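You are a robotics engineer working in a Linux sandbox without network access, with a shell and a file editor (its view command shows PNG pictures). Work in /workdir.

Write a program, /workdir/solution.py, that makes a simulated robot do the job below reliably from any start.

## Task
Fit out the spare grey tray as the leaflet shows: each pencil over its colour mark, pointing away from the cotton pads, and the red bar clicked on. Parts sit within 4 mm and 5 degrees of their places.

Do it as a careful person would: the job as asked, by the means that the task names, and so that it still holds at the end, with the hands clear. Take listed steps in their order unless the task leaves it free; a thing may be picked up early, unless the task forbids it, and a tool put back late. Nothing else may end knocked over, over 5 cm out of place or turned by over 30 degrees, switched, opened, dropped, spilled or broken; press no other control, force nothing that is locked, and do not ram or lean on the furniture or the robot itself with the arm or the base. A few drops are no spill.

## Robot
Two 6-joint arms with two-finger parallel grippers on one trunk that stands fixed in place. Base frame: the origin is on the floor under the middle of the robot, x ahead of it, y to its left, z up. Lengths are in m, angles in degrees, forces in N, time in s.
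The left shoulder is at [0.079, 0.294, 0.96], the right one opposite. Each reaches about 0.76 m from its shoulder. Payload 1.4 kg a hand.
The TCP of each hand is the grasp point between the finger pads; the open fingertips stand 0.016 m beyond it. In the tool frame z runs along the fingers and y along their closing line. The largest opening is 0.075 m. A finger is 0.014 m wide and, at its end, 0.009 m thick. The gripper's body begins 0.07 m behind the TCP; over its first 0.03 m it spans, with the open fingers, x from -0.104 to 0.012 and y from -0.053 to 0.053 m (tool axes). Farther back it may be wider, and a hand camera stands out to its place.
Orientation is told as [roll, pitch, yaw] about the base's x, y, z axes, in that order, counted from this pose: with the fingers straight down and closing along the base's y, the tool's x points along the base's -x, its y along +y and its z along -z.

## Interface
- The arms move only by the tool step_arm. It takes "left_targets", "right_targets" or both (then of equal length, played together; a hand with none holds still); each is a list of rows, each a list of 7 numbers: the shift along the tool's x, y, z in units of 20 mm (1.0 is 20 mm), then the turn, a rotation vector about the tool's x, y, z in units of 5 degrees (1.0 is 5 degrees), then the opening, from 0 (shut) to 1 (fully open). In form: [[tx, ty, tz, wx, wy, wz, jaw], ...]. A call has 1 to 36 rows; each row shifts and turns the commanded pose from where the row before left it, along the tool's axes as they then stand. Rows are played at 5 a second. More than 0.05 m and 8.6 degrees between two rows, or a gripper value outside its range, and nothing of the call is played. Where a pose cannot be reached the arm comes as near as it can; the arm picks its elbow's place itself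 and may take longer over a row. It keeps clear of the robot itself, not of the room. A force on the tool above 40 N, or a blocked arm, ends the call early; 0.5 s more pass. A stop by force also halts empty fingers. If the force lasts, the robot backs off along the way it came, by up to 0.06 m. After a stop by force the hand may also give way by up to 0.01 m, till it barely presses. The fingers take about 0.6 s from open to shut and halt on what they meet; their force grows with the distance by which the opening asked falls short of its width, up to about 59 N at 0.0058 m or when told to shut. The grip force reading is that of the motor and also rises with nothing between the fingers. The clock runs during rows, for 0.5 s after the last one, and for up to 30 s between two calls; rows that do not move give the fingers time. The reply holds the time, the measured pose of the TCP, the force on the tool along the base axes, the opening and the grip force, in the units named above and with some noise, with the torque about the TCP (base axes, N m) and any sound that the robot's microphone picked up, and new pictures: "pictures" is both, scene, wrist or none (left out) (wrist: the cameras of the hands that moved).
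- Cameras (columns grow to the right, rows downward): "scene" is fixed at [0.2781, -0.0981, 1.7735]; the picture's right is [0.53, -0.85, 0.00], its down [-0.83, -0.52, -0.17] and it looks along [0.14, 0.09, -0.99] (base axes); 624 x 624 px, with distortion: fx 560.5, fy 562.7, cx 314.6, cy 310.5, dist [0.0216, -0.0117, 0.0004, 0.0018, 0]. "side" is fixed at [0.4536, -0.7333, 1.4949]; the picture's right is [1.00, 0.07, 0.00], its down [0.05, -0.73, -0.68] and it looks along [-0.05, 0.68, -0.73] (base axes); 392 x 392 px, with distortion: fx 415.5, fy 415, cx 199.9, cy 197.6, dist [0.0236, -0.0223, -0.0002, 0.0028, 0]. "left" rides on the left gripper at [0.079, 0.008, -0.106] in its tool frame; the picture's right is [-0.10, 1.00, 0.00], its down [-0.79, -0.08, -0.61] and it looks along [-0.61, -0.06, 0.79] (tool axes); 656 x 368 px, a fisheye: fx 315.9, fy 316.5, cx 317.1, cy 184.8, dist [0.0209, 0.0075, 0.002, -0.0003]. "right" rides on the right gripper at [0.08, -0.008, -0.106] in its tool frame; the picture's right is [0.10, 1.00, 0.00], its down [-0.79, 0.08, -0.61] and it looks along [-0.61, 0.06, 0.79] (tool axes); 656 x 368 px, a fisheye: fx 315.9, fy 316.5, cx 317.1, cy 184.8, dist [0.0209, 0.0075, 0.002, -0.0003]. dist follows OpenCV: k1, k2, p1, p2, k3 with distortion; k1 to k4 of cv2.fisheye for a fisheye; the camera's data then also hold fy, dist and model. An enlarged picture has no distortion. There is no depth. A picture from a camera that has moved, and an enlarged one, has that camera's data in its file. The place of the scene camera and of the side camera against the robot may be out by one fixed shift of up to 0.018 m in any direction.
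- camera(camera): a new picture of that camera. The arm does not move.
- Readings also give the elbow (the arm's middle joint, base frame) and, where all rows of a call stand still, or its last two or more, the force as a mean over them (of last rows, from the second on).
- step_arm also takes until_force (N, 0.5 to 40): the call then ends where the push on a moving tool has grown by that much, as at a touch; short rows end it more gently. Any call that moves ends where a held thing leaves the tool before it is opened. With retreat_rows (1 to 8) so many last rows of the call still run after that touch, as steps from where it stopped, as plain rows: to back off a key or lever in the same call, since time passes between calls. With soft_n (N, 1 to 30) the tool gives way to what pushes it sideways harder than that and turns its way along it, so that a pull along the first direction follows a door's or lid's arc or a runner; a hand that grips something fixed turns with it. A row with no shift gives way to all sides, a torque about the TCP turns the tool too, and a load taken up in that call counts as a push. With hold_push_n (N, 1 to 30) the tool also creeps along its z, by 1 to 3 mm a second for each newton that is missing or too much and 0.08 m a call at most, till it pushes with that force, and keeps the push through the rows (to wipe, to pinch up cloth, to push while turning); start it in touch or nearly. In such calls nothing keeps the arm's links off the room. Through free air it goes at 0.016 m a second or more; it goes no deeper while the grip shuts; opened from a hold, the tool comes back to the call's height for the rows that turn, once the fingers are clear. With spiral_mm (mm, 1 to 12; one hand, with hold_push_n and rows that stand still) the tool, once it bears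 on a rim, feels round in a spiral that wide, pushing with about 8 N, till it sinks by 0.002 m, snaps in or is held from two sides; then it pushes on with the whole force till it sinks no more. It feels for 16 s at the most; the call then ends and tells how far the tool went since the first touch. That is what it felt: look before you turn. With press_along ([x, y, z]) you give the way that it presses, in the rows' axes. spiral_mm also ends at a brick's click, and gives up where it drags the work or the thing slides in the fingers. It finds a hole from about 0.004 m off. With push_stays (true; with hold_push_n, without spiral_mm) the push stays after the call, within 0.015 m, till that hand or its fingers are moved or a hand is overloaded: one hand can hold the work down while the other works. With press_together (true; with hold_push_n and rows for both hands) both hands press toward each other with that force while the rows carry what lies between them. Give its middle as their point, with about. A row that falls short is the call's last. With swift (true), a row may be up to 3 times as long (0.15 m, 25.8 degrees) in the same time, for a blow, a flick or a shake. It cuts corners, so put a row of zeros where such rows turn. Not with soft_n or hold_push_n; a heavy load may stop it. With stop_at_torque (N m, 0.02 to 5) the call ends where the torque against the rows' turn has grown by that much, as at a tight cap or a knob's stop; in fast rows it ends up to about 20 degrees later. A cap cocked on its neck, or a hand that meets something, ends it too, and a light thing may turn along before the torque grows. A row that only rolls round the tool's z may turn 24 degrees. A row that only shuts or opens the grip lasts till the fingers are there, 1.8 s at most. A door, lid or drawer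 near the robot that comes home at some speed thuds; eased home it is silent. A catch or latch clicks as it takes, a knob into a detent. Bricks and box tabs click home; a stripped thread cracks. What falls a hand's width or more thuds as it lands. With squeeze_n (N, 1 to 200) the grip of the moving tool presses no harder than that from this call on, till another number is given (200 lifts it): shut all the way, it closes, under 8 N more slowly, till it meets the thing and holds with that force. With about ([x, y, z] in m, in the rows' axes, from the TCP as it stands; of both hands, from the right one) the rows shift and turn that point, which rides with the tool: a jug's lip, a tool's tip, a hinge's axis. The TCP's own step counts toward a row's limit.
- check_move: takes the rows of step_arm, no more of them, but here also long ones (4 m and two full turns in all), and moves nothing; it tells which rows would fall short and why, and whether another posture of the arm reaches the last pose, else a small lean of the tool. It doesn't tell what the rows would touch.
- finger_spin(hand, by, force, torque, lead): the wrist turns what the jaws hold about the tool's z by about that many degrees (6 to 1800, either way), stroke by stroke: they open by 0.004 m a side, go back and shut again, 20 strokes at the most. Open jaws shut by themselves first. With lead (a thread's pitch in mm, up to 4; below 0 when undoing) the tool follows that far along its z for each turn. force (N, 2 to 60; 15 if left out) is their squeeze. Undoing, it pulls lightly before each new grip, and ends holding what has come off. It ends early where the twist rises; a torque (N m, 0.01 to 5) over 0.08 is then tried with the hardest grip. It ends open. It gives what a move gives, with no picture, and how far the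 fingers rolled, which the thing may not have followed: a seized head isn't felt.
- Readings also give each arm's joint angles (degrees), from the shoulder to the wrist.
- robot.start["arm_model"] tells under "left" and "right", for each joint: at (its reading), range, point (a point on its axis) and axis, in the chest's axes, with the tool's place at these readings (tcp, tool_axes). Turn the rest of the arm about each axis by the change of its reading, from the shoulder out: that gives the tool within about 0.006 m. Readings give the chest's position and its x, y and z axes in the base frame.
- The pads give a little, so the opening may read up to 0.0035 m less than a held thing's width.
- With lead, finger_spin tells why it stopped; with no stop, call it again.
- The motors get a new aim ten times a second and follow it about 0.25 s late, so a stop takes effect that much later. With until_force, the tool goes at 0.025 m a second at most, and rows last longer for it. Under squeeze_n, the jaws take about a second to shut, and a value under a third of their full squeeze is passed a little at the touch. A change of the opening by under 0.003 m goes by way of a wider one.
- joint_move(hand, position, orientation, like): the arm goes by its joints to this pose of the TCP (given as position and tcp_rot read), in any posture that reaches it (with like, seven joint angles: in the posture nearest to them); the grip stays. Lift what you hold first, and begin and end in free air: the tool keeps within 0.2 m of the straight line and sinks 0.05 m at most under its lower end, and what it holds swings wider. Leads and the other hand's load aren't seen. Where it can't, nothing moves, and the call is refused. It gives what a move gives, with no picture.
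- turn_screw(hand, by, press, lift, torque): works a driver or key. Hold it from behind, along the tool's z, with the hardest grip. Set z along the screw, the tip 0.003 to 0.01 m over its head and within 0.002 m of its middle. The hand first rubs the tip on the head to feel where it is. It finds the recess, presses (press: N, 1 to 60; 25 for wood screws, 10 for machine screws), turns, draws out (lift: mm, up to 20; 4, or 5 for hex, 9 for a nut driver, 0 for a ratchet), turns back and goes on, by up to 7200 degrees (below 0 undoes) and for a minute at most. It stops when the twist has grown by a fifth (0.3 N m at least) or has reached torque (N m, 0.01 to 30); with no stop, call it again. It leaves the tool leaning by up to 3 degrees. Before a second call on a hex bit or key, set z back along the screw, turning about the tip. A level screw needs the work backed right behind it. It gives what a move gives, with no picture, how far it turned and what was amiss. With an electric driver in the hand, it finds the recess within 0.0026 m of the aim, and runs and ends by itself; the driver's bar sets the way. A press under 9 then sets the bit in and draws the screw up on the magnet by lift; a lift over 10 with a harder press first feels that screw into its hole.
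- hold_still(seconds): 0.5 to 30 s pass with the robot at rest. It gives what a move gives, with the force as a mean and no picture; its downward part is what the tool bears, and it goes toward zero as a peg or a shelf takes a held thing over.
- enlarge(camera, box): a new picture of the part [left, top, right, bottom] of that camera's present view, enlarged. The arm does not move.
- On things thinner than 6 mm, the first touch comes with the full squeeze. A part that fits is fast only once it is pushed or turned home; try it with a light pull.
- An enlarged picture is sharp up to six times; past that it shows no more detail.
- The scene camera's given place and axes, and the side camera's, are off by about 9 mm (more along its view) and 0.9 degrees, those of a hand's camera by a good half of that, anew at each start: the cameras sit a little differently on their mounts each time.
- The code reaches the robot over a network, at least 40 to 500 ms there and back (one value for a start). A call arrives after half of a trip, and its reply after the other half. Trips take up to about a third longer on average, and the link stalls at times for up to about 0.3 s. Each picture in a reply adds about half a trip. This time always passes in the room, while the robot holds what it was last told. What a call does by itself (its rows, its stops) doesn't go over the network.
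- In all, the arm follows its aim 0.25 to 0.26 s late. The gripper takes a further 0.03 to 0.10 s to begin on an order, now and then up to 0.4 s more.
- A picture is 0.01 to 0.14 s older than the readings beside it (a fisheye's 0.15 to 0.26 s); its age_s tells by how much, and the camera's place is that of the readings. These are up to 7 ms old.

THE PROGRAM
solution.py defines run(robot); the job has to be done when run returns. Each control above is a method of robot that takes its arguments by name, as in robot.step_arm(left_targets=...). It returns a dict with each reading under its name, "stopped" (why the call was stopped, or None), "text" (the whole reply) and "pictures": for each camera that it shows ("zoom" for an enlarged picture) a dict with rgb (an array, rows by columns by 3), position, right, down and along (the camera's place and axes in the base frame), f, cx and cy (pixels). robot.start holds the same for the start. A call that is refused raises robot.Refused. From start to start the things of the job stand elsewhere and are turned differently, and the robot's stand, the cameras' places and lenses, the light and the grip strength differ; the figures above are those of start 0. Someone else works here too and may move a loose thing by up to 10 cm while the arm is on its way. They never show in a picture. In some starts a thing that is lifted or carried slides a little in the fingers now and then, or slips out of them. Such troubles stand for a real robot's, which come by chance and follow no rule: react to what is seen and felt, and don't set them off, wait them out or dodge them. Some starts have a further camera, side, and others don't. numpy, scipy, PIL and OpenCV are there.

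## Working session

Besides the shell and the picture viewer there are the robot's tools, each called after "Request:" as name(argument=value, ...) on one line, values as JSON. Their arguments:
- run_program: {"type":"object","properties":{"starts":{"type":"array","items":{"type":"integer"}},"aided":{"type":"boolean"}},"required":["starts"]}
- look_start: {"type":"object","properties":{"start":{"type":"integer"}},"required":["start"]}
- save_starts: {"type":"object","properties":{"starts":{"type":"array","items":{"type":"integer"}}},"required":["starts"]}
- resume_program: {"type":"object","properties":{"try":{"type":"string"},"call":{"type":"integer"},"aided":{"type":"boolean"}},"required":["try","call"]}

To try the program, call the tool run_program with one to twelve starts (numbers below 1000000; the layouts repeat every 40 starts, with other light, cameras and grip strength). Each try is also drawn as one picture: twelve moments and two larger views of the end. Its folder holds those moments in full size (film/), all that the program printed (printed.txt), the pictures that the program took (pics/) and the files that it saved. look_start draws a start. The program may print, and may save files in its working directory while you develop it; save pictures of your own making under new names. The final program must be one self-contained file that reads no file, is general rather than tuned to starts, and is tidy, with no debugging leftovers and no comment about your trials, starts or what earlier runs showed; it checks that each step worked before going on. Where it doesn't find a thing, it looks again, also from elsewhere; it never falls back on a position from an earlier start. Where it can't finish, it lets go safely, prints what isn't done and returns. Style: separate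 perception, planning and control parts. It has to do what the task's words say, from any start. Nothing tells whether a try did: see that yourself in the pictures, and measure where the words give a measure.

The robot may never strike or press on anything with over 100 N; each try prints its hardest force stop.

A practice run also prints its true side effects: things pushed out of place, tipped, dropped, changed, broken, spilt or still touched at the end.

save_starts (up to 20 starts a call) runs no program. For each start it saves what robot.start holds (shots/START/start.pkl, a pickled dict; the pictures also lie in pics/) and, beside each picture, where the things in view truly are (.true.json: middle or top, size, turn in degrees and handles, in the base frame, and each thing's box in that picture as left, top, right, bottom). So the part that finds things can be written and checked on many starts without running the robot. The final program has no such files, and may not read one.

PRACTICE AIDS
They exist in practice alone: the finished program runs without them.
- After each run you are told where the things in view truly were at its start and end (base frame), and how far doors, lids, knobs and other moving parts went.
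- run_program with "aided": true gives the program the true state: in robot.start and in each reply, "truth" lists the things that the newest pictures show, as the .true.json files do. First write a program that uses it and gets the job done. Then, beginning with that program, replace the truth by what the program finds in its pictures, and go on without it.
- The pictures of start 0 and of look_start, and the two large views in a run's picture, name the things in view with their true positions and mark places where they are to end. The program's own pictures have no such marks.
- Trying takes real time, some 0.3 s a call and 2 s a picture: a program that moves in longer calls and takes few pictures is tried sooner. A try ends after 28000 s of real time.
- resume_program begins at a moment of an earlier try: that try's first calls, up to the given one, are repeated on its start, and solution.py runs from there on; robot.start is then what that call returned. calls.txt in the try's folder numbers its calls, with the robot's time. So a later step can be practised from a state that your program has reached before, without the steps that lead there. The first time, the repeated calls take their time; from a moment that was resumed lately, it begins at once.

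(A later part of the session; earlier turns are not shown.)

```bash
cd /workdir; for s in 40 43; do echo "## $s"; sed -n '/===== pink pencil/,$p' runs/037_start$s/out.txt | grep "=====\|ERR\|DRAG\|push\|press\|SEEN\|PRINT\|plan\|CRASH" | cut -c1-125 | head -100; done
```

```text
## 40
[140 355] ===== pink pencil r402 (357.0 -90.8 744.8) (371.0 -96.6 745.4)
[140 355]   plan 3.6 l tip(-26.5 0.0 -3.1) z(1.7 0.0 -9.8) w7.1 open 23 swing (-0.0 -0.0 -0.0)
[145 379]   plan 3.6 l tip(-26.5 0.0 -3.1) z(1.7 0.0 -9.8) w7.1 open 23 swing (0.0 -0.0 -0.0)
[153 399]   ERR 5
[166 422]   SEEN pink pencil False (-4.7 -0.2 0.0 -0.0 0.3 0.4) TRUE (-1.2 5.0 0.3) tilt 62 h10
[166 422] PRINT pink pencil: it does not sit in its place
[166 422] ===== pink pencil r463 (357.1 -91.5 746.9) (371.0 -96.6 745.4)
[168 425]   SEEN pink pencil False (-5.4 -0.1 0.0 -0.0 0.2 0.3) TRUE (-1.2 5.0 0.3) tilt 62 h10
[168 425]   plan 0.1 r tip(0.0 0.0 3.6) z(0.0 0.0 -10.0) w0.0 DRAG (0.0 -5.4 0.0)2 swing (0.0 0.0 -0.0)
[173 444]   plan 0.1 r tip(0.0 0.0 3.6) z(0.0 0.0 -10.0) w0.0 DRAG (0.0 -4.6 0.0)2 swing (0.0 -0.0 0.0)
[177 457]     push (408.0 -155.0 788.1) (0.0 4.4 -3.4) (-0.5 1.5 4.3)
[178 458]     push (408.2 -155.7 788.2) (0.3 4.5 -3.4) (0.1 2.2 4.2)
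[179 460]     push (408.4 -156.2 788.2) (0.8 4.7 -3.5) (2.3 2.4 4.7)
[180 460]     push (408.6 -157.2 788.4) (1.6 4.7 -3.6) (-0.5 3.0 3.2)
[181 462]    press 2 (-0.1 -0.9 -0.2 1.9 0.4 -0.2) None ''
[186 470]   SEEN pink pencil False (-4.1 -0.3 0.0 -0.0 -0.0 -0.1) TRUE (-1.2 4.0 0.3) tilt 65 h10
[186 470]   plan 0.2 r tip(0.0 0.0 3.6) z(0.0 0.0 -10.0) w0.0 DRAG (0.0 -4.1 0.0)2 swing (-0.0 0.0 -0.0)
[188 476]   plan 0.2 r tip(0.0 0.0 3.6) z(0.0 0.0 -10.0) w0.0 DRAG (0.0 -4.3 0.0)2 swing (-0.0 0.0 0.0)
[192 489]     push (406.8 -160.6 785.1) (4.9 0.4 86.5) (-0.7 0.5 3.1)
[193 490]     push (406.8 -161.2 784.9) (4.9 0.4 86.7) (0.3 2.4 6.8)
[194 491]     push (407.0 -161.5 784.9) (4.8 0.2 87.0) (0.8 3.1 5.2)
[195 492]     push (408.0 -163.9 785.2) (4.6 -0.2 87.1) (1.5 2.6 3.5)
[196 493]    press 2 (0.9 -3.5 -0.5 0.5 -0.2 0.5) None ''
[201 503]   SEEN pink pencil False (-3.8 0.0 0.0 0.0 -0.0 0.0) TRUE (-0.2 4.0 0.3) tilt 66 h10
[201 503]   plan 0.3 r tip(0.0 0.0 3.6) z(0.0 0.0 -10.0) w0.0 DRAG (0.0 -3.8 0.0)2 swing (0.0 0.0 0.0)
[203 510]   plan 0.3 r tip(0.0 0.0 3.6) z(0.0 0.0 -10.0) w0.0 DRAG (0.0 -4.4 0.0)2 swing (0.0 0.0 0.0)
[207 523]     push (411.8 -154.9 784.7) (-4.8 -0.6 -93.4) (-0.1 0.3 3.5)
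[208 524]     push (412.7 -156.4 784.4) (-4.6 -0.5 -93.0) (1.2 -0.1 4.6)
[209 525]     push (412.8 -157.3 784.5) (-4.5 0.2 -93.0) (1.0 1.9 4.2)
[210 526]     push (413.1 -157.9 784.6) (-4.4 0.7 -92.8) (2.1 1.4 2.9)
[211 528]    press 2 (0.8 -0.4 -0.2 1.5 -0.4 1.0) None ''
[216 538]   SEEN pink pencil False (-3.8 0.3 0.0 -0.0 0.0 0.1) TRUE (-0.2 4.0 0.3) tilt 67 h10
[216 538]   plan 8.5 r tip(26.5 0.0 -0.8) z(-1.7 0.0 -9.8) w7.1 open 23 swing (46.0 0.0 0.0)
[218 573]   plan 8.5 r tip(26.5 0.0 -0.8) z(-1.7 0.0 -9.8) w7.1 open 23 swing (46.0 0.0 0.0)
[234 635]   SEEN pink pencil True (-1.0 0.8 0.0 -0.0 -0.1 -0.1) TRUE (0.8 1.0 0.3) tilt 8 h8
[234 635] ===== purple pencil r879 (357.9 -90.9 746.8) (372.1 -98.4 743.1)
[234 635]   plan 2.5 l tip(-26.5 0.0 -3.1) z(1.7 0.0 -9.8) w7.1 open 23 swing (-0.0 0.0 -0.0)
[239 656]   plan 2.5 l tip(-26.5 0.0 -3.1) z(1.7 0.0 -9.8) w7.1 open 23 swing (-0.0 -0.0 -0.0)
[247 676]   ERR -5
[264 703]   SEEN purple pencil False (7.3 1.2 3.9 0.0 -4.3 0.0) TRUE (1.2 -7.0 4.3) tilt 27 h22
[264 703] PRINT purple pencil: it does not sit in its place
[264 703] ===== purple pencil r978 (358.0 -90.2 745.9) (372.1 -98.4 743.1)
[266 706]   SEEN purple pencil False (7.3 1.5 3.5 0.0 -3.9 0.3) TRUE (1.2 -7.0 4.3) tilt 27 h22
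[266 706]   plan 0.1 r tip(0.0 0.0 3.6) z(0.0 0.0 -10.0) w0.0 DRAG (-0.0 7.3 -0.0)2 swing (0.0 -0.0 0.0)
[271 725]   plan 0.1 r tip(0.0 0.0 3.6) z(0.0 0.0 -10.0) w0.0 DRAG (-0.0 6.9 -0.0)2 swing (0.0 0.0 -0.0)
[275 738]     push (395.2 -165.6 792.4) (-4.5 4.3 -3.1) (0.7 0.2 4.2)
[276 740]     push (392.8 -163.4 790.1) (-4.7 4.6 -3.2) (-1.2 -0.8 1.2)
[277 741]     push (392.9 -160.2 788.9) (-4.9 5.0 -3.2) (-2.0 -2.5 1.7)
[278 742]     push (393.5 -158.1 789.1) (-5.1 5.3 -3.1) (-1.4 -2.0 2.4)
[279 743]    press 2 (-2.1 6.3 -4.0 -0.6 1.2 -0.1) None ''
[284 751]   SEEN purple pencil False (4.0 1.2 0.0 0.0 -0.2 0.0) TRUE (0.2 -3.0 0.3) tilt 21 h10
[284 751]   plan 0.4 r tip(-2.9 0.0 4.2) z(-2.1 0.0 -9.8) w0.0 DRAG (-0.0 4.0 -0.0)2 swing (-0.0 -0.0 -0.0)
[286 755]   plan 0.3 r tip(-2.9 0.0 4.2) z(-2.1 0.0 -9.8) w0.0 DRAG (-0.0 4.0 -0.0)2 swing (0.0 0.0 0.0)
[290 768]     push (393.9 -160.4 790.1) (12.1 5.3 -3.0) (0.7 0.7 4.6)
[291 769]     push (393.8 -159.8 790.1) (12.1 5.3 -3.1) (0.3 -1.8 3.9)
[292 770]     push (393.7 -159.6 789.8) (11.9 5.3 -3.3) (0.0 -2.4 3.8)
[293 771]     push (393.2 -159.1 790.0) (11.2 5.2 -3.3) (-0.4 -2.7 4.7)
[294 772]    press 2 (-0.6 0.7 -0.1 -0.9 0.0 -0.3) None ''
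[299 780]   SEEN purple pencil False (3.8 0.8 0.0 -0.0 -0.1 -0.1) TRUE (0.2 -3.0 0.3) tilt 23 h10
[299 780]   plan 0.3 r tip(0.0 0.0 3.6) z(0.0 0.0 -10.0) w0.0 DRAG (-0.0 3.8 -0.0)2 swing (-0.0 0.0 -0.0)
[301 787]   plan 0.3 r tip(0.0 0.0 3.6) z(0.0 0.0 -10.0) w0.0 DRAG (-0.0 2.5 -0.0)2 swing (0.0 0.0 0.0)
[305 800]     push (393.4 -165.9 785.3) (5.0 0.3 86.9) (0.7 1.0 2.9)
[306 801]     push (393.2 -165.4 785.3) (5.0 0.4 87.0) (-0.4 -0.1 3.3)
[307 802]     push (393.0 -165.0 785.1) (4.9 0.6 87.0) (-1.5 -2.4 4.0)
[308 803]     push (392.8 -164.7 785.0) (4.7 1.1 86.9) (-1.1 -2.4 3.6)
[309 804]    press 2 (-0.5 0.3 -0.3 -0.8 -0.3 -0.1) None ''
[314 815]   SEEN purple pencil False (4.1 1.0 0.0 0.0 -0.2 0.2) TRUE (0.2 -3.0 0.3) tilt 22 h10
[314 815]   plan 4.5 r tip(26.5 0.0 -2.1) z(0.0 0.0 -10.0) w7.1 open 23 swing (30.0 -0.0 0.0)
[316 826]   plan 4.3 r tip(26.5 0.0 -2.1) z(0.0 0.0 -10.0) w7.1 open 23 swing (30.0 -0.0 0.0)
[336 866]   SEEN purple pencil True (-1.0 0.0 0.0 -0.0 0.1 0.1) TRUE (0.2 2.0 0.3) tilt 11 h8
[336 866] ===== blue pencil r1181 (358.8 -89.5 746.4) (370.9 -96.6 742.7)
[336 866]   plan 2.3 l tip(-26.5 0.0 -3.1) z(1.7 0.0 -9.8) w7.1 open 23 swing (7.0 -0.0 0.0)
[341 886]   plan 2.3 l tip(-26.5 0.0 -3.1) z(1.7 0.0 -9.8) w7.1 open 23 swing (7.0 -0.0 0.0)
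[352 910]   ERR -9
[362 928]   SEEN blue pencil False (9.2 -2.9 3.8 -0.1 -4.8 -3.5) TRUE (-4.2 -8.0 5.3) tilt 4 h20
[362 928] PRINT blue pencil: it does not sit in its place
[362 928] ===== blue pencil r1264 (358.4 -89.3 745.1) (370.9 -96.6 742.7)
[362 928]   plan 0.1 r tip(0.0 0.0 3.6) z(0.0 0.0 -10.0) w0.0 DRAG (-0.0 9.2 -0.0)2 swing (-0.0 -0.0 -0.0)
[367 947]   plan 5.4 r tip(26.5 0.0 -3.1) z(-1.7 0.0 -9.8) w7.1 open 23 swing (7.0 -0.0 -0.0)
[369 956]   plan 2.1 r tip(0.0 0.0 3.6) z(0.0 0.0 -10.0) w0.0 DRAG (-0.0 8.1 -0.0)2 swing (-0.0 0.0 -0.0)
[371 960]   plan 5.9 r tip(26.5 0.0 -3.1) z(-1.7 0.0 -9.8) w7.1 open 17 swing (7.0 -0.0 -0.0)
[373 970]   plan 2.1 r tip(0.0 0.0 3.6) z(0.0 0.0 -10.0) w0.0 DRAG (-0.0 7.7 -0.0)2 swing (-0.0 0.0 -0.0)
[375 974]   plan 5.9 r tip(39.8 0.0 -2.1) z(0.0 0.0 -10.0) w7.1 open 23 swing (7.0 -0.0 -0.0)
[375 974] PRINT blue pencil: it does not keep still
[375 974] ===== blue pencil r1329 (358.4 -89.3 745.1) (370.6 -96.4 742.4)
[377 984]   SEEN blue pencil False (9.6 -2.6 2.8 -0.1 -4.0 -3.0) TRUE (-4.2 -8.0 5.3) tilt 4 h20
[377 984]   plan 0.1 r tip(0.0 0.0 3.6) z(0.0 0.0 -10.0) w0.0 DRAG (-0.0 9.6 -0.0)2 swing (-0.0 0.0 -0.0)
[379 990]   plan 5.9 r tip(39.8 0.0 -2.1) z(0.0 0.0 -10.0) w7.1 open 23 swing (7.0 -0.0 0.0)
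[381 999]   plan 4.2 r tip(39.8 0.0 -2.1) z(0.0 0.0 -10.0) w7.1 open 23 swing (7.0 -0.0 0.0)
[400 1038]   SEEN blue pencil True (1.4 -0.1 0.0 0.0 -0.0 0.7) TRUE (-0.2 -1.0 0.3) tilt 30 h10
[400 1038] ===== red pencil r1412 (358.4 -89.3 745.1) (370.3 -95.9 742.2)
[400 1038]   plan 4.1 l tip(-26.5 0.0 -2.4) z(3.4 0.0 -9.4) w7.1 open 23 swing (-0.0 -0.0 -0.0)
[405 1065]   plan 4.1 l tip(-26.5 0.0 -2.4) z(3.4 0.0 -9.4) w7.1 open 23 swing (-0.0 0.0 0.0)
[413 1092]   ERR 10
[424 1114]   SEEN red pencil False (-6.3 -2.3 2.3 -0.0 1.6 2.3) TRUE (0.2 7.0 0.3) tilt 8 h8
[424 1114] PRINT red pencil: it does not sit in its place
[424 1114] ===== red pencil r1504 (360.5 -86.8 743.9) (370.3 -95.9 742.2)
[426 1117]   SEEN red pencil False (-6.2 -2.2 2.1 -0.0 1.6 2.4) TRUE (0.2 7.0 0.3) tilt 8 h8
[426 1117]   plan 0.3 r tip(0.0 0.0 3.6) z(0.0 0.0 -10.0) w0.0 DRAG (0.0 -6.2 0.0)2 swing (0.0 0.0 -0.0)
[431 1136]   plan 0.1 r tip(0.0 0.0 3.6) z(0.0 0.0 -10.0) w0.0 DRAG (0.0 -5.0 0.0)2 swing (0.0 0.0 0.0)
## 43
[168 394] ===== pink pencil r493 (300.3 53.0 749.2) (297.6 55.0 748.1)
[168 394]   plan 3.0 l tip(-26.5 0.0 -3.8) z(0.0 0.0 -10.0) w7.1 open 23 swing (0.0 0.0 0.0)
[170 405]   plan 3.0 l tip(-26.5 0.0 -3.8) z(0.0 0.0 -10.0) w7.1 open 23 swing (0.0 0.0 0.0)
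[178 424]   ERR 5
[191 444]   SEEN pink pencil False (-5.5 -0.1 0.0 0.0 -0.1 0.6) TRUE (-0.2 6.0 0.3) tilt 4 h8
[191 444] PRINT pink pencil: it does not sit in its place
[191 444] ===== pink pencil r569 (299.5 53.6 748.9) (297.6 55.0 748.1)
[193 448]   SEEN pink pencil False (-5.4 -0.1 0.0 0.0 -0.1 0.5) TRUE (-0.2 6.0 0.3) tilt 4 h8
[193 448]   plan 0.1 l tip(0.0 0.0 3.6) z(0.0 0.0 -10.0) w0.0 DRAG (0.0 -5.4 0.0)2 swing (0.0 0.0 0.0)
[195 451]   plan 0.1 l tip(0.0 0.0 3.6) z(0.0 0.0 -10.0) w0.0 DRAG (0.0 -5.5 0.0)2 swing (-0.0 0.0 -0.0)
[199 464]     push (357.3 -1.1 789.3) (-1.0 -0.1 1.2) (-0.9 0.8 3.3)
[200 464]     push (356.3 -2.1 789.3) (-0.7 0.2 1.1) (-2.5 3.2 3.0)
[201 465]     push (356.7 -3.2 789.4) (-0.3 0.7 1.0) (-2.7 2.8 3.4)
[202 466]     push (356.5 -5.1 789.6) (0.1 0.8 1.1) (-1.2 3.2 3.1)
[203 467]    press 2 (-0.2 -3.4 -0.1 1.1 0.9 -0.0) None ''
[208 474]   SEEN pink pencil False (-4.2 0.0 0.0 0.0 -0.2 0.3) TRUE (-0.2 5.0 0.3) tilt 8 h8
[208 474]   plan 0.1 r tip(0.0 0.0 3.6) z(0.0 0.0 -10.0) w0.0 DRAG (0.0 -4.2 0.0)2 swing (-0.0 0.0 -0.0)
[213 492]   plan 0.1 r tip(0.0 0.0 3.6) z(0.0 0.0 -10.0) w0.0 DRAG (0.0 -4.4 0.0)2 swing (0.0 0.0 0.0)
[217 504]     push (358.1 11.1 789.6) (2.1 -2.1 0.7) (0.1 0.8 3.2)
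[218 505]     push (358.8 10.4 789.7) (2.4 -2.1 0.6) (1.4 0.8 5.1)
[219 506]     push (359.0 9.6 790.0) (3.1 -2.3 0.6) (2.4 2.7 4.7)
[220 507]     push (359.0 8.5 790.1) (3.7 -2.3 0.6) (1.4 3.9 3.7)
[221 508]    press 2 (-0.2 -1.1 0.0 1.8 -0.0 -0.0) None ''
[226 514]   SEEN pink pencil False (-4.0 -0.0 0.0 0.0 -0.0 0.4) TRUE (-0.2 4.0 0.3) tilt 8 h8
[226 514]   plan 0.2 l tip(0.0 0.0 3.6) z(0.0 0.0 -10.0) w0.0 DRAG (0.0 -4.0 0.0)2 swing (0.0 0.0 0.0)
[231 532]   plan 0.2 l tip(0.0 0.0 3.6) z(0.0 0.0 -10.0) w0.0 DRAG (0.0 -4.2 0.0)2 swing (0.0 0.0 0.0)
[235 544]     push (358.7 -1.3 789.6) (-0.4 -1.7 -88.8) (0.3 -0.9 3.5)
[236 545]     push (358.1 -1.8 789.6) (-0.5 -1.6 -88.9) (-1.3 2.2 3.1)
[237 546]     push (357.5 -3.0 789.8) (-0.9 -1.1 -88.8) (-2.2 2.1 2.5)
[238 546]     push (357.4 -3.9 789.9) (-0.8 -0.5 -88.7) (-0.2 1.3 1.3)
[239 547]    press 2 (0.0 -1.7 0.1 1.1 0.3 0.3) None ''
[244 557]   SEEN pink pencil False (-4.0 0.2 0.0 0.0 -0.1 0.2) TRUE (0.8 4.0 0.3) tilt 8 h8
[244 557]   plan None
[244 557] ===== purple pencil r835 (299.1 53.3 748.9) (295.9 56.4 749.6)
[244 557]   plan 1.9 l tip(-26.5 0.0 -3.8) z(0.0 0.0 -10.0) w7.1 open 23 swing (0.0 0.0 0.0)
[246 593]   plan 1.9 l tip(-26.5 0.0 -3.8) z(0.0 0.0 -10.0) w7.1 open 23 swing (0.0 0.0 0.0)
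[254 612]   ERR -5
[268 632]   SEEN purple pencil True (2.4 0.2 0.0 0.0 -0.3 0.0) TRUE (0.2 -2.0 0.3) tilt 24 h10
[268 632] ===== blue pencil r917 (299.2 53.8 747.8) (295.9 56.4 749.6)
[268 632]   plan 1.9 l tip(-26.5 0.0 -3.8) z(0.0 0.0 -10.0) w7.1 open 23 swing (0.0 0.0 0.0)
[270 641]   plan 1.9 l tip(-26.5 0.0 -3.8) z(0.0 0.0 -10.0) w7.1 open 23 swing (0.0 0.0 0.0)
[278 660]   ERR -9
[291 679]   SEEN blue pencil False (7.6 0.9 4.4 -0.0 -5.1 -0.3) TRUE (0.8 -7.0 5.3) tilt 32 h23
[291 679] PRINT blue pencil: it does not sit in its place
[291 679] ===== blue pencil r990 (299.7 54.4 747.6) (295.9 56.4 749.6)
[293 683]   SEEN blue pencil False (7.6 1.0 4.3 -0.0 -4.9 -0.1) TRUE (0.8 -7.0 5.3) tilt 32 h23
[293 683]   plan 0.1 l tip(0.0 0.0 3.6) z(0.0 0.0 -10.0) w0.0 DRAG (-0.0 7.6 -0.0)2 swing (0.0 0.0 0.0)
[295 686]   plan 0.1 l tip(0.0 0.0 3.6) z(0.0 0.0 -10.0) w0.0 DRAG (-0.0 7.3 -0.0)2 swing (-0.0 -0.0 -0.0)
[299 698]     push (327.2 -13.8 794.4) (-5.9 0.2 0.8) (0.2 0.6 3.4)
[300 699]     push (328.2 -12.4 794.4) (-6.7 0.3 0.8) (0.6 -1.3 5.9)
[301 700]     push (328.4 -10.6 794.1) (-7.8 0.1 0.8) (1.6 -2.6 4.9)
[302 701]     push (328.5 -9.8 794.4) (-8.5 0.1 0.7) (2.1 -3.8 3.8)
[303 702]    press 2 (0.0 2.4 -0.1 -2.9 0.0 -0.3) None ''
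[308 709]   SEEN blue pencil False (6.9 0.9 3.9 0.0 -4.5 0.1) TRUE (0.8 -6.0 4.3) tilt 37 h23
[308 709]   plan 0.1 r tip(0.0 0.0 3.6) z(0.0 0.0 -10.0) w0.0 DRAG (-0.0 6.9 -0.0)2 swing (-0.0 -0.0 -0.0)
[313 726]   plan 0.1 r tip(0.0 0.0 3.6) z(0.0 0.0 -10.0) w0.0 DRAG (-0.0 6.5 -0.0)2 swing (0.0 -0.0 0.0)
[317 739]     push (325.0 -0.4 793.4) (-2.5 -1.8 0.6) (-1.3 -1.7 4.3)
[318 740]     push (323.9 1.4 793.3) (-3.0 -1.2 0.8) (-1.2 -1.8 2.9)
[319 741]     push (324.5 6.3 790.0) (-3.1 -1.1 0.8) (-1.9 -1.7 0.7)
[320 742]    press 2 (0.2 5.2 -3.0 -0.7 0.7 -0.0) None ''
[325 748]   SEEN blue pencil False (5.0 0.3 0.0 -0.0 -0.3 -0.2) TRUE (0.8 -4.0 0.3) tilt 38 h10
[325 748]   plan 0.3 l tip(0.0 0.0 3.6) z(0.0 0.0 -10.0) w0.0 DRAG (-0.0 5.0 -0.0)2 swing (0.0 0.0 0.0)
[330 767]   plan 0.3 l tip(0.0 0.0 3.6) z(0.0 0.0 -10.0) w0.0 DRAG (-0.0 5.0 -0.0)2 swing (0.0 0.0 0.0)
[334 779]     push (326.9 -11.5 790.2) (-0.4 -1.8 -89.3) (-0.7 -0.3 3.1)
[335 780]     push (328.1 -10.4 790.1) (-0.1 -2.2 -89.1) (0.7 -3.3 5.8)
[336 781]     push (328.2 -9.9 790.1) (0.2 -2.7 -89.2) (0.9 -2.8 5.9)
[337 782]     push (328.2 -9.4 790.2) (0.6 -3.2 -89.5) (0.0 -2.7 5.3)
[338 782]    press 2 (-0.2 1.0 -0.3 -1.3 -1.0 -0.4) None ''
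[343 792]   SEEN blue pencil False (5.0 0.5 0.0 0.0 -0.1 0.1) TRUE (0.8 -4.0 0.3) tilt 37 h10
[343 792]   plan 5.8 l tip(-26.5 0.0 -0.8) z(1.7 0.0 -9.8) w7.1 open 23 swing (30.0 -0.0 -0.0)
[345 808]   plan 6.2 l tip(-26.5 0.0 -0.8) z(1.7 0.0 -9.8) w7.1 open 23 swing (30.0 -0.0 -0.0)
[361 846]   SEEN blue pencil True (-0.7 0.1 0.0 0.0 -0.3 0.0) TRUE (0.8 1.0 0.3) tilt 20 h10
[361 846] ===== red pencil r1208 (299.0 54.0 747.7) (294.9 57.6 750.7)
[361 846]   plan 3.0 l tip(-26.5 0.0 -3.8) z(0.0 0.0 -10.0) w7.1 open 23 swing (0.0 0.0 0.0)
[363 854]   plan 3.0 l tip(-26.5 0.0 -3.8) z(0.0 0.0 -10.0) w7.1 open 23 swing (0.0 0.0 0.0)
[371 872]   ERR 10
[382 889]   SEEN red pencil False (-10.9 1.2 3.1 0.0 3.9 -0.4) TRUE (0.2 11.0 6.3) tilt 10 h25
[382 889] PRINT red pencil: it does not sit in its place
[382 889] ===== red pencil r1274 (299.2 54.0 746.9) (294.9 57.6 750.7)
[382 889]   plan 0.2 l tip(0.0 0.0 3.6) z(0.0 0.0 -10.0) w0.0 DRAG (0.0 -10.9 0.0)2 swing (0.0 0.0 0.0)
[384 895]   plan 0.4 l tip(0.0 0.0 3.6) z(0.0 0.0 -10.0) w0.0 DRAG (0.0 -10.4 0.0)2 swing (0.0 0.0 0.0)
[388 907]     push (249.0 1.9 796.2) (-0.5 2.6 -89.1) (0.1 0.1 3.3)
[389 908]     push (248.0 -0.2 796.0) (-0.7 3.8 -89.1) (-0.9 2.9 2.8)
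[390 909]     push (248.5 -6.4 795.7) (-0.7 4.3 -89.2) (-1.4 2.9 2.6)
[391 910]     push (249.1 -8.9 795.2) (-0.7 4.3 -89.2) (-0.6 2.6 2.3)
[392 911]    press 2 (0.4 -9.4 -0.6 1.9 0.2 -0.0) None ''
[397 920]   SEEN red pencil False (-9.6 1.1 3.4 0.0 3.7 -0.5) TRUE (0.2 10.0 6.3) tilt 9 h25
[397 920]   plan 0.3 l tip(6.4 0.0 4.9) z(2.1 0.0 -9.8) w0.0 DRAG (0.0 -9.6 0.0)2 swing (-0.0 -0.0 0.0)
[399 926]   plan 0.5 l tip(6.4 0.0 4.9) z(2.1 0.0 -9.8) w0.0 DRAG (0.0 -9.6 0.0)2 swing (0.0 0.0 -0.0)
[403 938]     push (249.0 -2.7 796.7) (-0.7 -9.9 -88.8) (0.2 -0.1 3.3)
[404 939]     push (248.4 -5.9 796.8) (-0.6 -9.2 -89.0) (0.5 2.7 3.1)
[405 940]     push (248.3 -12.4 796.3) (-0.6 -9.1 -89.0) (-0.8 1.6 2.0)
[406 941]    press 2 (-0.1 -9.6 -0.4 0.8 -0.2 -0.2) None ''
[411 950]   SEEN red pencil False (-7.3 -0.0 1.3 -0.0 1.9 0.8) TRUE (0.2 8.0 0.3) tilt 9 h8
[411 950]   plan 0.5 l tip(-6.4 -0.0 4.9) z(-2.1 0.0 -9.8) w0.0 DRAG (0.0 -7.3 0.0)2 swing (-0.0 0.0 0.0)
[413 956]   plan 0.5 l tip(-6.4 -0.0 4.9) z(-2.1 0.0 -9.8) w0.0 DRAG (0.0 -7.6 0.0)2 swing (-0.0 0.0 -0.0)
[417 968]     push (247.4 5.7 791.6) (-0.8 12.6 -89.7) (-0.8 -0.5 3.5)
[418 970]     push (246.9 4.5 791.5) (-1.4 13.7 -90.0) (-1.4 2.3 3.2)
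[419 970]     push (246.7 3.0 791.9) (-1.7 14.7 -90.3) (-0.5 3.1 3.0)
[420 971]     push (247.3 -0.5 792.0) (-1.7 15.2 -90.4) (-0.3 2.8 3.3)
```

```bash
cd /workdir && ls src dev && wc -l src/*.py && cat src/60_job.py
```

```text
dev:
b1.py
ba.py
base0.py
build.py
c1.py
dbg.py
ed.py
err.py
err2.py
h1.py
j1.py
j2.py
lib.py
m1.py
m2.py
model0.py
n1.py
ov.py
p1.py
p2.py
p3.py
plib.py
q1.py
q2.py
q3.py
q4.py
q5.py
q6.py
q7.py
r1.py
r10.py
r11.py
r12.py
r13.py
r14.py
r17.sh
r2.py
r20.py
r21.py
r22.py
r23.py
r24.py
r25.py
r26.py
r3.py
r4.py
r5.py
r6.py
r7.py
r8.py
r9.py
replay.py
rlib.py
s1.py
s2.py
s3.py
sum.sh
svlib.py
t1.py
t10.py
t11.py
t12.py
t13.py
t14.py
t15.py
t16.py
t17.py
t18.py
t19.py
t2.py
t20.py
t21.py
t22.py
t23.py
t24.py
t25.py
t26.py
t27.py
t28.py
t29.py
t3.py
t30.py
t31.py
t32.py
t33.py
t34.py
t35.py
t36.py
t37.py
t4.py
t40.py
t41.py
t42.py
t43.py
t44.py
t5.py
t50.py
t51.py
t52.py
t53.py
t54.py
t55.py
t6.py
t7.py
t8.py
t9.py
tl.py
tray.py
x1.py
x2.py
x3.py
x4.py
x5.py
x6.py
x7.py
x8.py
x9.py
xb.py
xc.py
xp.py
xs.py
xs2.py

src:
00_head.py
10_geometry.py
20_model.py
21_parts.py
30_view.py
31_fit.py
32_locate.py
33_find.py
34_lookout.py
40_kinematics.py
45_plan.py
50_arm.py
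60_job.py
    14 src/00_head.py
   176 src/10_geometry.py
   167 src/20_model.py
   133 src/21_parts.py
    70 src/30_view.py
   164 src/31_fit.py
    76 src/32_locate.py
   292 src/33_find.py
   145 src/34_lookout.py
   241 src/40_kinematics.py
   469 src/45_plan.py
   231 src/50_arm.py
   426 src/60_job.py
  2604 total
# ======================================================================
# Control: the job
# ======================================================================


class GiveUp(Exception):
    """The job cannot be finished."""


class Scout:
    """Moves the cameras to where they show what has to be known."""

    SWEEP = ((170, -220, 0), (200, 0, 0), (170, 220, 0), (0, 220, 0), (0, 0, 0), (0, -240, 0))

    def __init__(self, lookout, crew, world):
        self.lookout, self.crew, self.world = lookout, crew, world

    def look(self, arm, without=None):
        """A look from where a hand is. If that is at odds with the board, it finds its bearings from higher up."""
        view = self.lookout.look(arm, self.crew.beside(arm), without)
        if not view.at_odds:
            return view
        if len(self.crew.at_work()) == 1:
            arm.model.loosen()
            for swing in (40, -40, 0):
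                self.aim(arm, (40, 0, 0), [swing], 190)
                if self.lookout.look(arm, [], without).fixed:
                    break
        raise Setback("the board does not show where it should")

    def aim(self, arm, spot, swings, distance, slant=10):
        """Points a hand at a spot, turned by one of `swings` from the arm's line of reach, as far as it can."""
        reach = heading(np.asarray(spot) - carry(arm.model.base, arm.kinematics.points[0]))
        target = vantage(arm.model, spot, [reach + swing for swing in swings], distance, slant)
        if target is not None:
            with contextlib.suppress(OutOfReach):
                self.crew.travel(arm, target)

    def look_from(self, arm, spot, swings, distance, without=None, slant=10):
        self.aim(arm, spot, swings, distance, slant)
        return self.look(arm, without)

    def first_survey(self):
        for arm in self.crew.at_work():
            arm.anchor()
            self.crew.swing_aside(arm)
        surveys = (self.lookout.survey(camera) for camera in self.lookout.cameras)
        survey = next((survey for survey in surveys if survey), None)
        if survey is None:
            raise Setback("the board does not show")
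        self.lookout.locate(survey, self.world.parts)
        for model in self.crew.models.values():
            model.begin(self.lookout.board)

    def calibrate(self, hand):
        """Finds the camera's seat on a hand, and the arm's errors, from a few looks at the tray."""
        arm = self.crew.call_up(hand)
        model, views = arm.model, []
        for y, swing, distance in ((60, 45, 160), (-60, -50, 110), (0, 0, 130), (60, 50, 100), (0, 0, 80)):
            views.append(self.look_from(arm, (10, y, 0), [swing], distance))
            if model.mount is model.lens:
                mount = fit_mount(views, model.lens, arm.opening)
                model.mount = model.mount if mount is None else mount
        mount = fit_mount(views, model.lens, arm.opening)
        if mount is None or sum(view.fixed for view in views) < 2:
            raise Setback("its pictures do not match the board and the fingers")
        model.mount = mount

    def study(self, part):
        """Looks from two sides at a part that may lie anyhow. Tells whether it is found."""
        arm, spot = self.crew.call_up(self.side_of(part.pose[:3, 3])), part.pose[:3, 3]
        views = [self.look_from(arm, spot, [swing], 110, part, slant=20) for swing in (-45, 45)]
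        found = any(self.lookout.track(view, part) for view in reversed(views))
        if found:
            self.lookout.pin_down(views, part)
        return found

    def side_of(self, spot):
        return "left" if carry(self.lookout.board, spot)[1] > 0 else "right"

    def search(self, part):
        """Looks for a part with the fixed cameras, and then with the hands' cameras all over the board."""
        self.crew.call_up()
        for camera in self.lookout.cameras:
            survey = self.lookout.survey(camera)
            if survey:
                self.lookout.locate(survey, [part])
            if part.pose is not None and self.study(part):
                return
            self.crew.call_up()
        for spot in self.SWEEP:
            part.pose = None
            view = self.look_from(self.crew.call_up(self.side_of(spot)), spot, [0], 150)
            if self.lookout.track(view, part) and self.study(part):
                return
        part.pose = None
        raise Setback("it is nowhere to be seen")

    def inspect(self, part, view=None):
        """Takes note of how a part sits in its place. Unless a view leaves no doubt, it looks from the side."""
        arm, block = self.crew.nearest(), part.kind == "block"
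        along = heading(part.goal[:3, 0]) - heading(part.goal[:3, 3] - arm.model.stand[:3, 3])
        sightings = [s for s in [view and self.lookout.in_place(view, part)] if s and s.likely]
        settled = sightings and not block and sightings[0].clear and part.sits(sightings[0].pose, 0.6)
        wanted = 2 if block else len(sightings) + (not settled)
        for swing, distance in ((90, 90), (40, 110), (150, 100)):
            if len(sightings) < wanted:
                view = self.look_from(arm, part.goal[:3, 3], [along - swing, along + swing], distance, part,
                                      slant=25 if block else 10)
                sightings += [s for s in [self.lookout.in_place(view, part, *sightings[-1:])] if s.likely]
        part.seen_at(sightings[-1].pose if sightings else None)

    def review(self):
        """Looks over all that has been laid loose into the tray, and more closely where it seems to have moved."""
        for kind, y in (("pencil", PENCIL_Y), ("block", DIVIDER_Y + 45)):
            view = self.look_from(self.crew.nearest(), (0, y, RIM_Z), [0], 110)
            for part in self.world.parts:
                if part.fitted and part.kind == kind:
                    sighting = self.lookout.in_place(view, part)
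                    if not (sighting.likely and part.sits(sighting.pose)):
                        self.inspect(part)


class Fitter:
    """Picks parts up and brings them to their places."""

    def __init__(self, scout):
        self.scout, self.lookout, self.crew, self.world = scout, scout.lookout, scout.crew, scout.world

    def planner(self, part):
        return Planner(self.world, self.crew.models, part)

    def fit(self, part):
        """Brings a part to its place. One that is nearly there, and cannot be taken again, is left."""
        for _ in range(6):
            if part.pose is None:
                self.scout.search(part)
            if part.sits(part.pose, 3):
                self.scout.inspect(part)
            if part.fitted:
                return
            plan = self.planner(part).plan()
            if part.sits(part.pose, 3) and (len(part.tried) > 6 or plan is None):
                part.left = True
                return
            arm, plan = self.approach(part, plan)
            part.tried.append(plan.grasp)
            if isinstance(plan, Drag):
                self.draw(arm, part, plan)
            else:
                self.take(arm, part, plan)
                self.deliver(arm)
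            if part.fitted:
                return
        raise Setback("it has only been moved about")

    def approach(self, part, plan):
        """Brings a hand before a part until its own look bears the plan out. Tells the arm, and the plan by then."""
        studied = False
        for _ in range(5):
            if plan is None:
                part.pose = None
                raise Setback("no hand can take it where it lies")
            arm = self.crew.call_up(plan.grasp.hand)
            part.tried.append(plan.grasp)
            self.crew.travel(arm, outlook(arm.model, plan.tool))
            part.tried.pop()
            if not self.lookout.track(self.scout.look(arm, part), part) and not studied:
                studied = self.scout.study(part)
                if not studied:
                    part.pose = None
                    raise Setback("it is not where it was")
            plan = self.planner(part).plan(plan.grasp)
            if plan and plan.grasp.hand == arm.hand and max(gap(arm.pose, outlook(arm.model, plan.tool))) < 18:
                return arm, plan
        raise Setback("it does not keep still")

    def take(self, arm, part, pick):
        part.pose, part.seated = None, False
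        arm.set_jaw(pick.opening)
        arm.move([backed_off(pick.tool, 16)])
        self.grip(arm, part, pick.grasp, pick.tool)
        arm.creep(shift(z=8) @ arm.pose)
        arm.move([off_chest(arm.model, shift(z=HOVER - 8) @ arm.pose, arm.points(), 20)])

    def draw(self, arm, part, drag):
        """Presses the shut fingertips on a part and draws it along."""
        lying, part.pose, part.seated = levelled(part.pose), None, False
        arm.set_jaw(0, squeeze_n=12)
        arm.move([shift(z=12) @ drag.tool])
        arm.creep(drag.tool)
        come = arm.press(2 if part.kind == "pencil" else 4, [*drag.shifts[2:-1:2], drag.shifts[-1]])
        arm.creep(shift(z=12) @ arm.pose)
        part.pose = self.world.resting(part, shift(*come) @ lying)
        arm.move([off_chest(arm.model, shift(z=HOVER) @ arm.pose, arm.points(), 20)])
        arm.open_wide()

    def grip(self, arm, part, grasp, tool):
        """Moves open fingers round a part, down onto the ground if it is that low, and shuts them on it."""
        arm.creep(tool)
        arm.settle(tool, 1.5)
        if gap(arm.pose, tool)[0] > 4:
            raise Setback("the fingers have met something")
        grounds = [solid for solid in self.world.solids(part) if solid.material in GROUNDS]
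        if clearance(grounds, carry(tool, hand_points(math.ceil(grasp.width))[0])).min() < 2:
            arm.creep(shift(z=-4) @ tool)
        arm.set_jaw(0, squeeze_n=12 if part.material == "pads" else 25)
        if not max(grasp.width - 6, 0.8) < arm.opening < grasp.width + (7 if part.kind == "bar" else 4):
            raise Setback("the fingers have not shut on it")
        offset = step_of(inverse(tool) @ arm.pose)
        arm.part, arm.grasp = part, grasp._replace(hold=grasp.hold @ nudge(offset * [1, 0, 1, 0, 1, 0]),
                                                   width=max(grasp.width, arm.opening))

    def check_hold(self, arm):
        """Takes note of how the hand's camera now shows the part in the hand."""
        view = self.scout.look(arm)
        hold = self.lookout.in_hand(view, arm) if arm.opening > 0.8 else None
        if hold is None:
            raise Setback("it does not show in the hand")
        arm.grasp = arm.grasp._replace(hold=hold)

    def deliver(self, arm):
        """Brings a held part to its place, or to a free spot from which it can be taken better."""
        part = arm.part
        way = self.planner(part).onward(arm.grasp)
        for _ in range(5):
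            if way is None:
                raise Setback("it cannot be brought to its place as it is held")
            if isinstance(way, Handover):
                arm = self.hand_over(arm, way)
            else:
                self.crew.travel(arm, shift(z=HOVER) @ way.place @ arm.grasp.hold)
                self.check_hold(arm)
            way = self.planner(part).onward(arm.grasp, way)
            if isinstance(way, Put) and max(gap(arm.part_pose, shift(z=HOVER) @ way.place)) < 14:
                break
        else:
            raise Setback("it does not keep still in the hand")
        settings = {"wall": self.slot_in, "pencil": self.lay, "block": self.nest, "bar": self.click_on}
        (settings[part.kind] if way.final else self.lower)(arm, way.place)
        self.let_go(arm, way)
        if way.final and part.kind == "bar":
            part.seen_at(part.goal)
        elif way.final:
            self.scout.inspect(part, None if part.kind == "wall" else self.scout.look(arm, part))
            if not part.fitted:
                raise Setback("it does not sit in its place")

    def hand_over(self, giver, meeting):
        """Passes a part to the other hand, and tells which arm that is."""
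        part, grasp = giver.part, meeting.grasp
        taker = self.crew.arms[grasp.hand]
        self.crew.travel(giver, meeting.place @ giver.grasp.hold)
        self.check_hold(giver)
        taker.set_jaw(grasp.width + 24)
        where = giver.part_pose
        self.crew.travel(taker, where @ grasp.hold @ shift(z=-75))
        for back in (65, 35):
            taker.move([where @ grasp.hold @ shift(z=-back)])
            where = self.lookout.offered(self.scout.look(taker), giver, where)
            if where is None:
                raise Setback("the other hand does not see it")
        taker.move([where @ grasp.hold @ shift(z=-16)])
        self.grip(taker, part, grasp, where @ grasp.hold)
        giver.set_jaw(giver.grasp.width + 12)
        giver.part = None
        giver.move([giver.pose @ shift(z=-55)], 6)
        giver.open_wide()
        self.crew.park(giver)
        return taker

    @staticmethod
    def lower(arm, place):
        tool = place @ arm.grasp.hold
        arm.move([shift(z=12) @ tool])
        arm.settle(shift(z=12) @ tool, 1.8)
        if arm.creep(tool) < 5:
            arm.settle(tool, 1.5)

    def lay(self, arm, place):
        """Brings a pencil over its notches, and corrects its place along them by a last look."""
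        self.lower(arm, place)
        self.check_hold(arm)
        arm.settle(place @ arm.grasp.hold, (1.8, 0.9, 2.0))

    def nest(self, arm, place):
        """Lowers a block between the ribs of its pocket, a little aside each time that it catches on one."""
        axes = np.abs(arm.part.goal[:3, :3])
        for aside in (0, 0, 1.5, -1.5):
            aim = place @ shift(y=aside)
            arm.move([shift(z=10) @ aim @ arm.grasp.hold], 6)
            self.check_hold(arm)
            arm.settle(shift(z=10) @ aim @ arm.grasp.hold, axes @ (1.5, 0.9, 2.0))
            if arm.creep(shift(z=-1.5) @ aim @ arm.grasp.hold) < 3.6:
                arm.settle(shift(z=0.5) @ aim @ arm.grasp.hold, axes @ (1.3, 4.0, 3.5))
                return
        raise Setback("it does not go down into its pocket")

    def slot_in(self, arm, place):
        """Dips one end of a wall into the tray, slides that end home, and lets the other follow."""
        part = arm.part
        depth, insets = (21.0, (1.8, 4.0, 0.0, 2.5)) if part.material == "divider" else (24.5, (6.0, 8.0, 4.0))

        def at(inset, height, tilt):
            return dipped(part, place, arm.grasp.hold, inset, height, tilt)

        for inset in insets:
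            arm.move([at(inset, RIM_Z + 6, DIP)], 8)
            self.check_hold(arm)
            arm.settle(at(inset, RIM_Z + 6, DIP), 1.3)
            if (arm.creep(at(inset, depth, DIP)) < 4.5
                    and arm.creep(at(-3, depth, DIP), at(-3, depth - 1, 0), at(-1, 15, 0)) < 4.5
                    and arm.creep(at(0, FLOOR_Z - 1.5, 0)) < 5.5):
                return
            self.lift(arm, RIM_Z + 8)
        raise Setback("it does not go down its slots")

    def click_on(self, arm, place):
        """Sets the bar's legs over the rim and presses it down, a little aside each time that it does not snap."""
        arm.heard = ""
        for x, y in ((0, 0), (0, 0), (2.5, 0), (-2.5, 0), (0, 1.5), (0, -1.5)):
            self.lower(arm, shift(x, y, 2) @ place)
            arm.press(20)
            if "snap" in arm.heard or "click" in arm.heard:
                return
            self.lift(arm, RIM_Z + 12)
            self.check_hold(arm)
        raise Setback("it does not click on")

    @staticmethod
    def lift(arm, height):
        """Raises a hand until it and its load are above a height."""
        rise = height - carry(arm.pose, arm.points())[:, 2].min()
        if rise > 0:
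            arm.move([shift(z=rise) @ arm.pose], 5, learn=False)

    def let_go(self, arm, put):
        part, where = arm.part, arm.part_pose
        arm.set_jaw(put.opening)
        part.pose, arm.part = part.upright(where if put.final else self.world.resting(part, levelled(where))), None
        arm.creep(backed_off(arm.pose, 12))
        arm.move([off_chest(arm.model, shift(z=HOVER) @ arm.pose, arm.points(), 20)])
        arm.open_wide()

    def free_hands(self):
        """After a setback: lays down what a hand still holds, and leaves the hands open and clear."""
        for arm in sorted(self.crew.at_work(), key=lambda arm: arm.part is not None):
            if arm.part and arm.opening < max(arm.grasp.width - 6, 0.8):
                arm.part = None
            if arm.part:
                self.crew.call_up(arm.hand)
                self.lift(arm, RIM_Z + 35)
                put = self.planner(arm.part).aside(arm.grasp)
                self.crew.travel(arm, shift(z=RIM_Z + 35) @ put.place @ arm.grasp.hold)
                self.lower(arm, put.place)
                self.let_go(arm, put)
            elif not arm.idle:
                arm.set_jaw(max(arm.jaw, arm.opening + 5))
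                arm.creep(backed_off(arm.pose, 12))
                self.lift(arm, RIM_Z + 15)
                arm.open_wide()


class Job:
    """The leaflet's steps in their order, each checked and begun anew where it has not worked."""

    def __init__(self, robot):
        self.troubles = (Setback, robot.Refused)
        self.world = World()
        self.crew = Crew(robot, self.world)
        self.scout = Scout(Lookout(robot, self.world), self.crew, self.world)
        self.fitter = Fitter(self.scout)

    def persist(self, name, step, attempts):
        for attempt in range(attempts):
            try:
                if attempt:
                    self.fitter.free_hands()
                return step()
            except self.troubles as trouble:
                print(f"{name}: {trouble}")
        raise GiveUp(name)

    def do(self):
        self.persist("first survey", self.scout.first_survey, 3)
        for hand in self.crew.arms:
            self.persist(f"{hand} camera", functools.partial(self.scout.calibrate, hand), 3)
        self.persist("red bar", self.close, 6)
        self.persist("review", self.scout.review, 3)

    def close(self):
        """Clicks the bar on, once all else is seen to be in its place."""
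        *contents, bar = self.world.parts
        if bar.tried and bar.pose is None:
            self.scout.search(bar)
        self.complete(contents)
        self.fitter.fit(bar)

    def complete(self, parts):
        """Fits those of some parts that are not in their places, until a review finds them all there."""
        for _ in range(3):
            for part in parts:
                if not (part.fitted or part.left):
                    self.persist(part.name, functools.partial(self.fitter.fit, part), 6)
            self.persist("review", self.scout.review, 3)
            if all(part.fitted or part.left for part in parts):
                return
        raise GiveUp("parts do not stay in their places")

    def withdraw(self):
        self.fitter.free_hands()
        self.crew.call_up()


def run(robot):
    job = Job(robot)
    try:
        job.do()
    except GiveUp as step:
        print(f"Given up at: {step}")
    try:
        job.persist("withdrawing", job.withdraw, 3)
    except GiveUp:
        print("Not done: the hands are not clear")
    missing = [part.name for part in job.world.parts if not part.fitted]
    print("Not done: " + ", ".join(missing) if missing else "The tray is fitted out.")
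```

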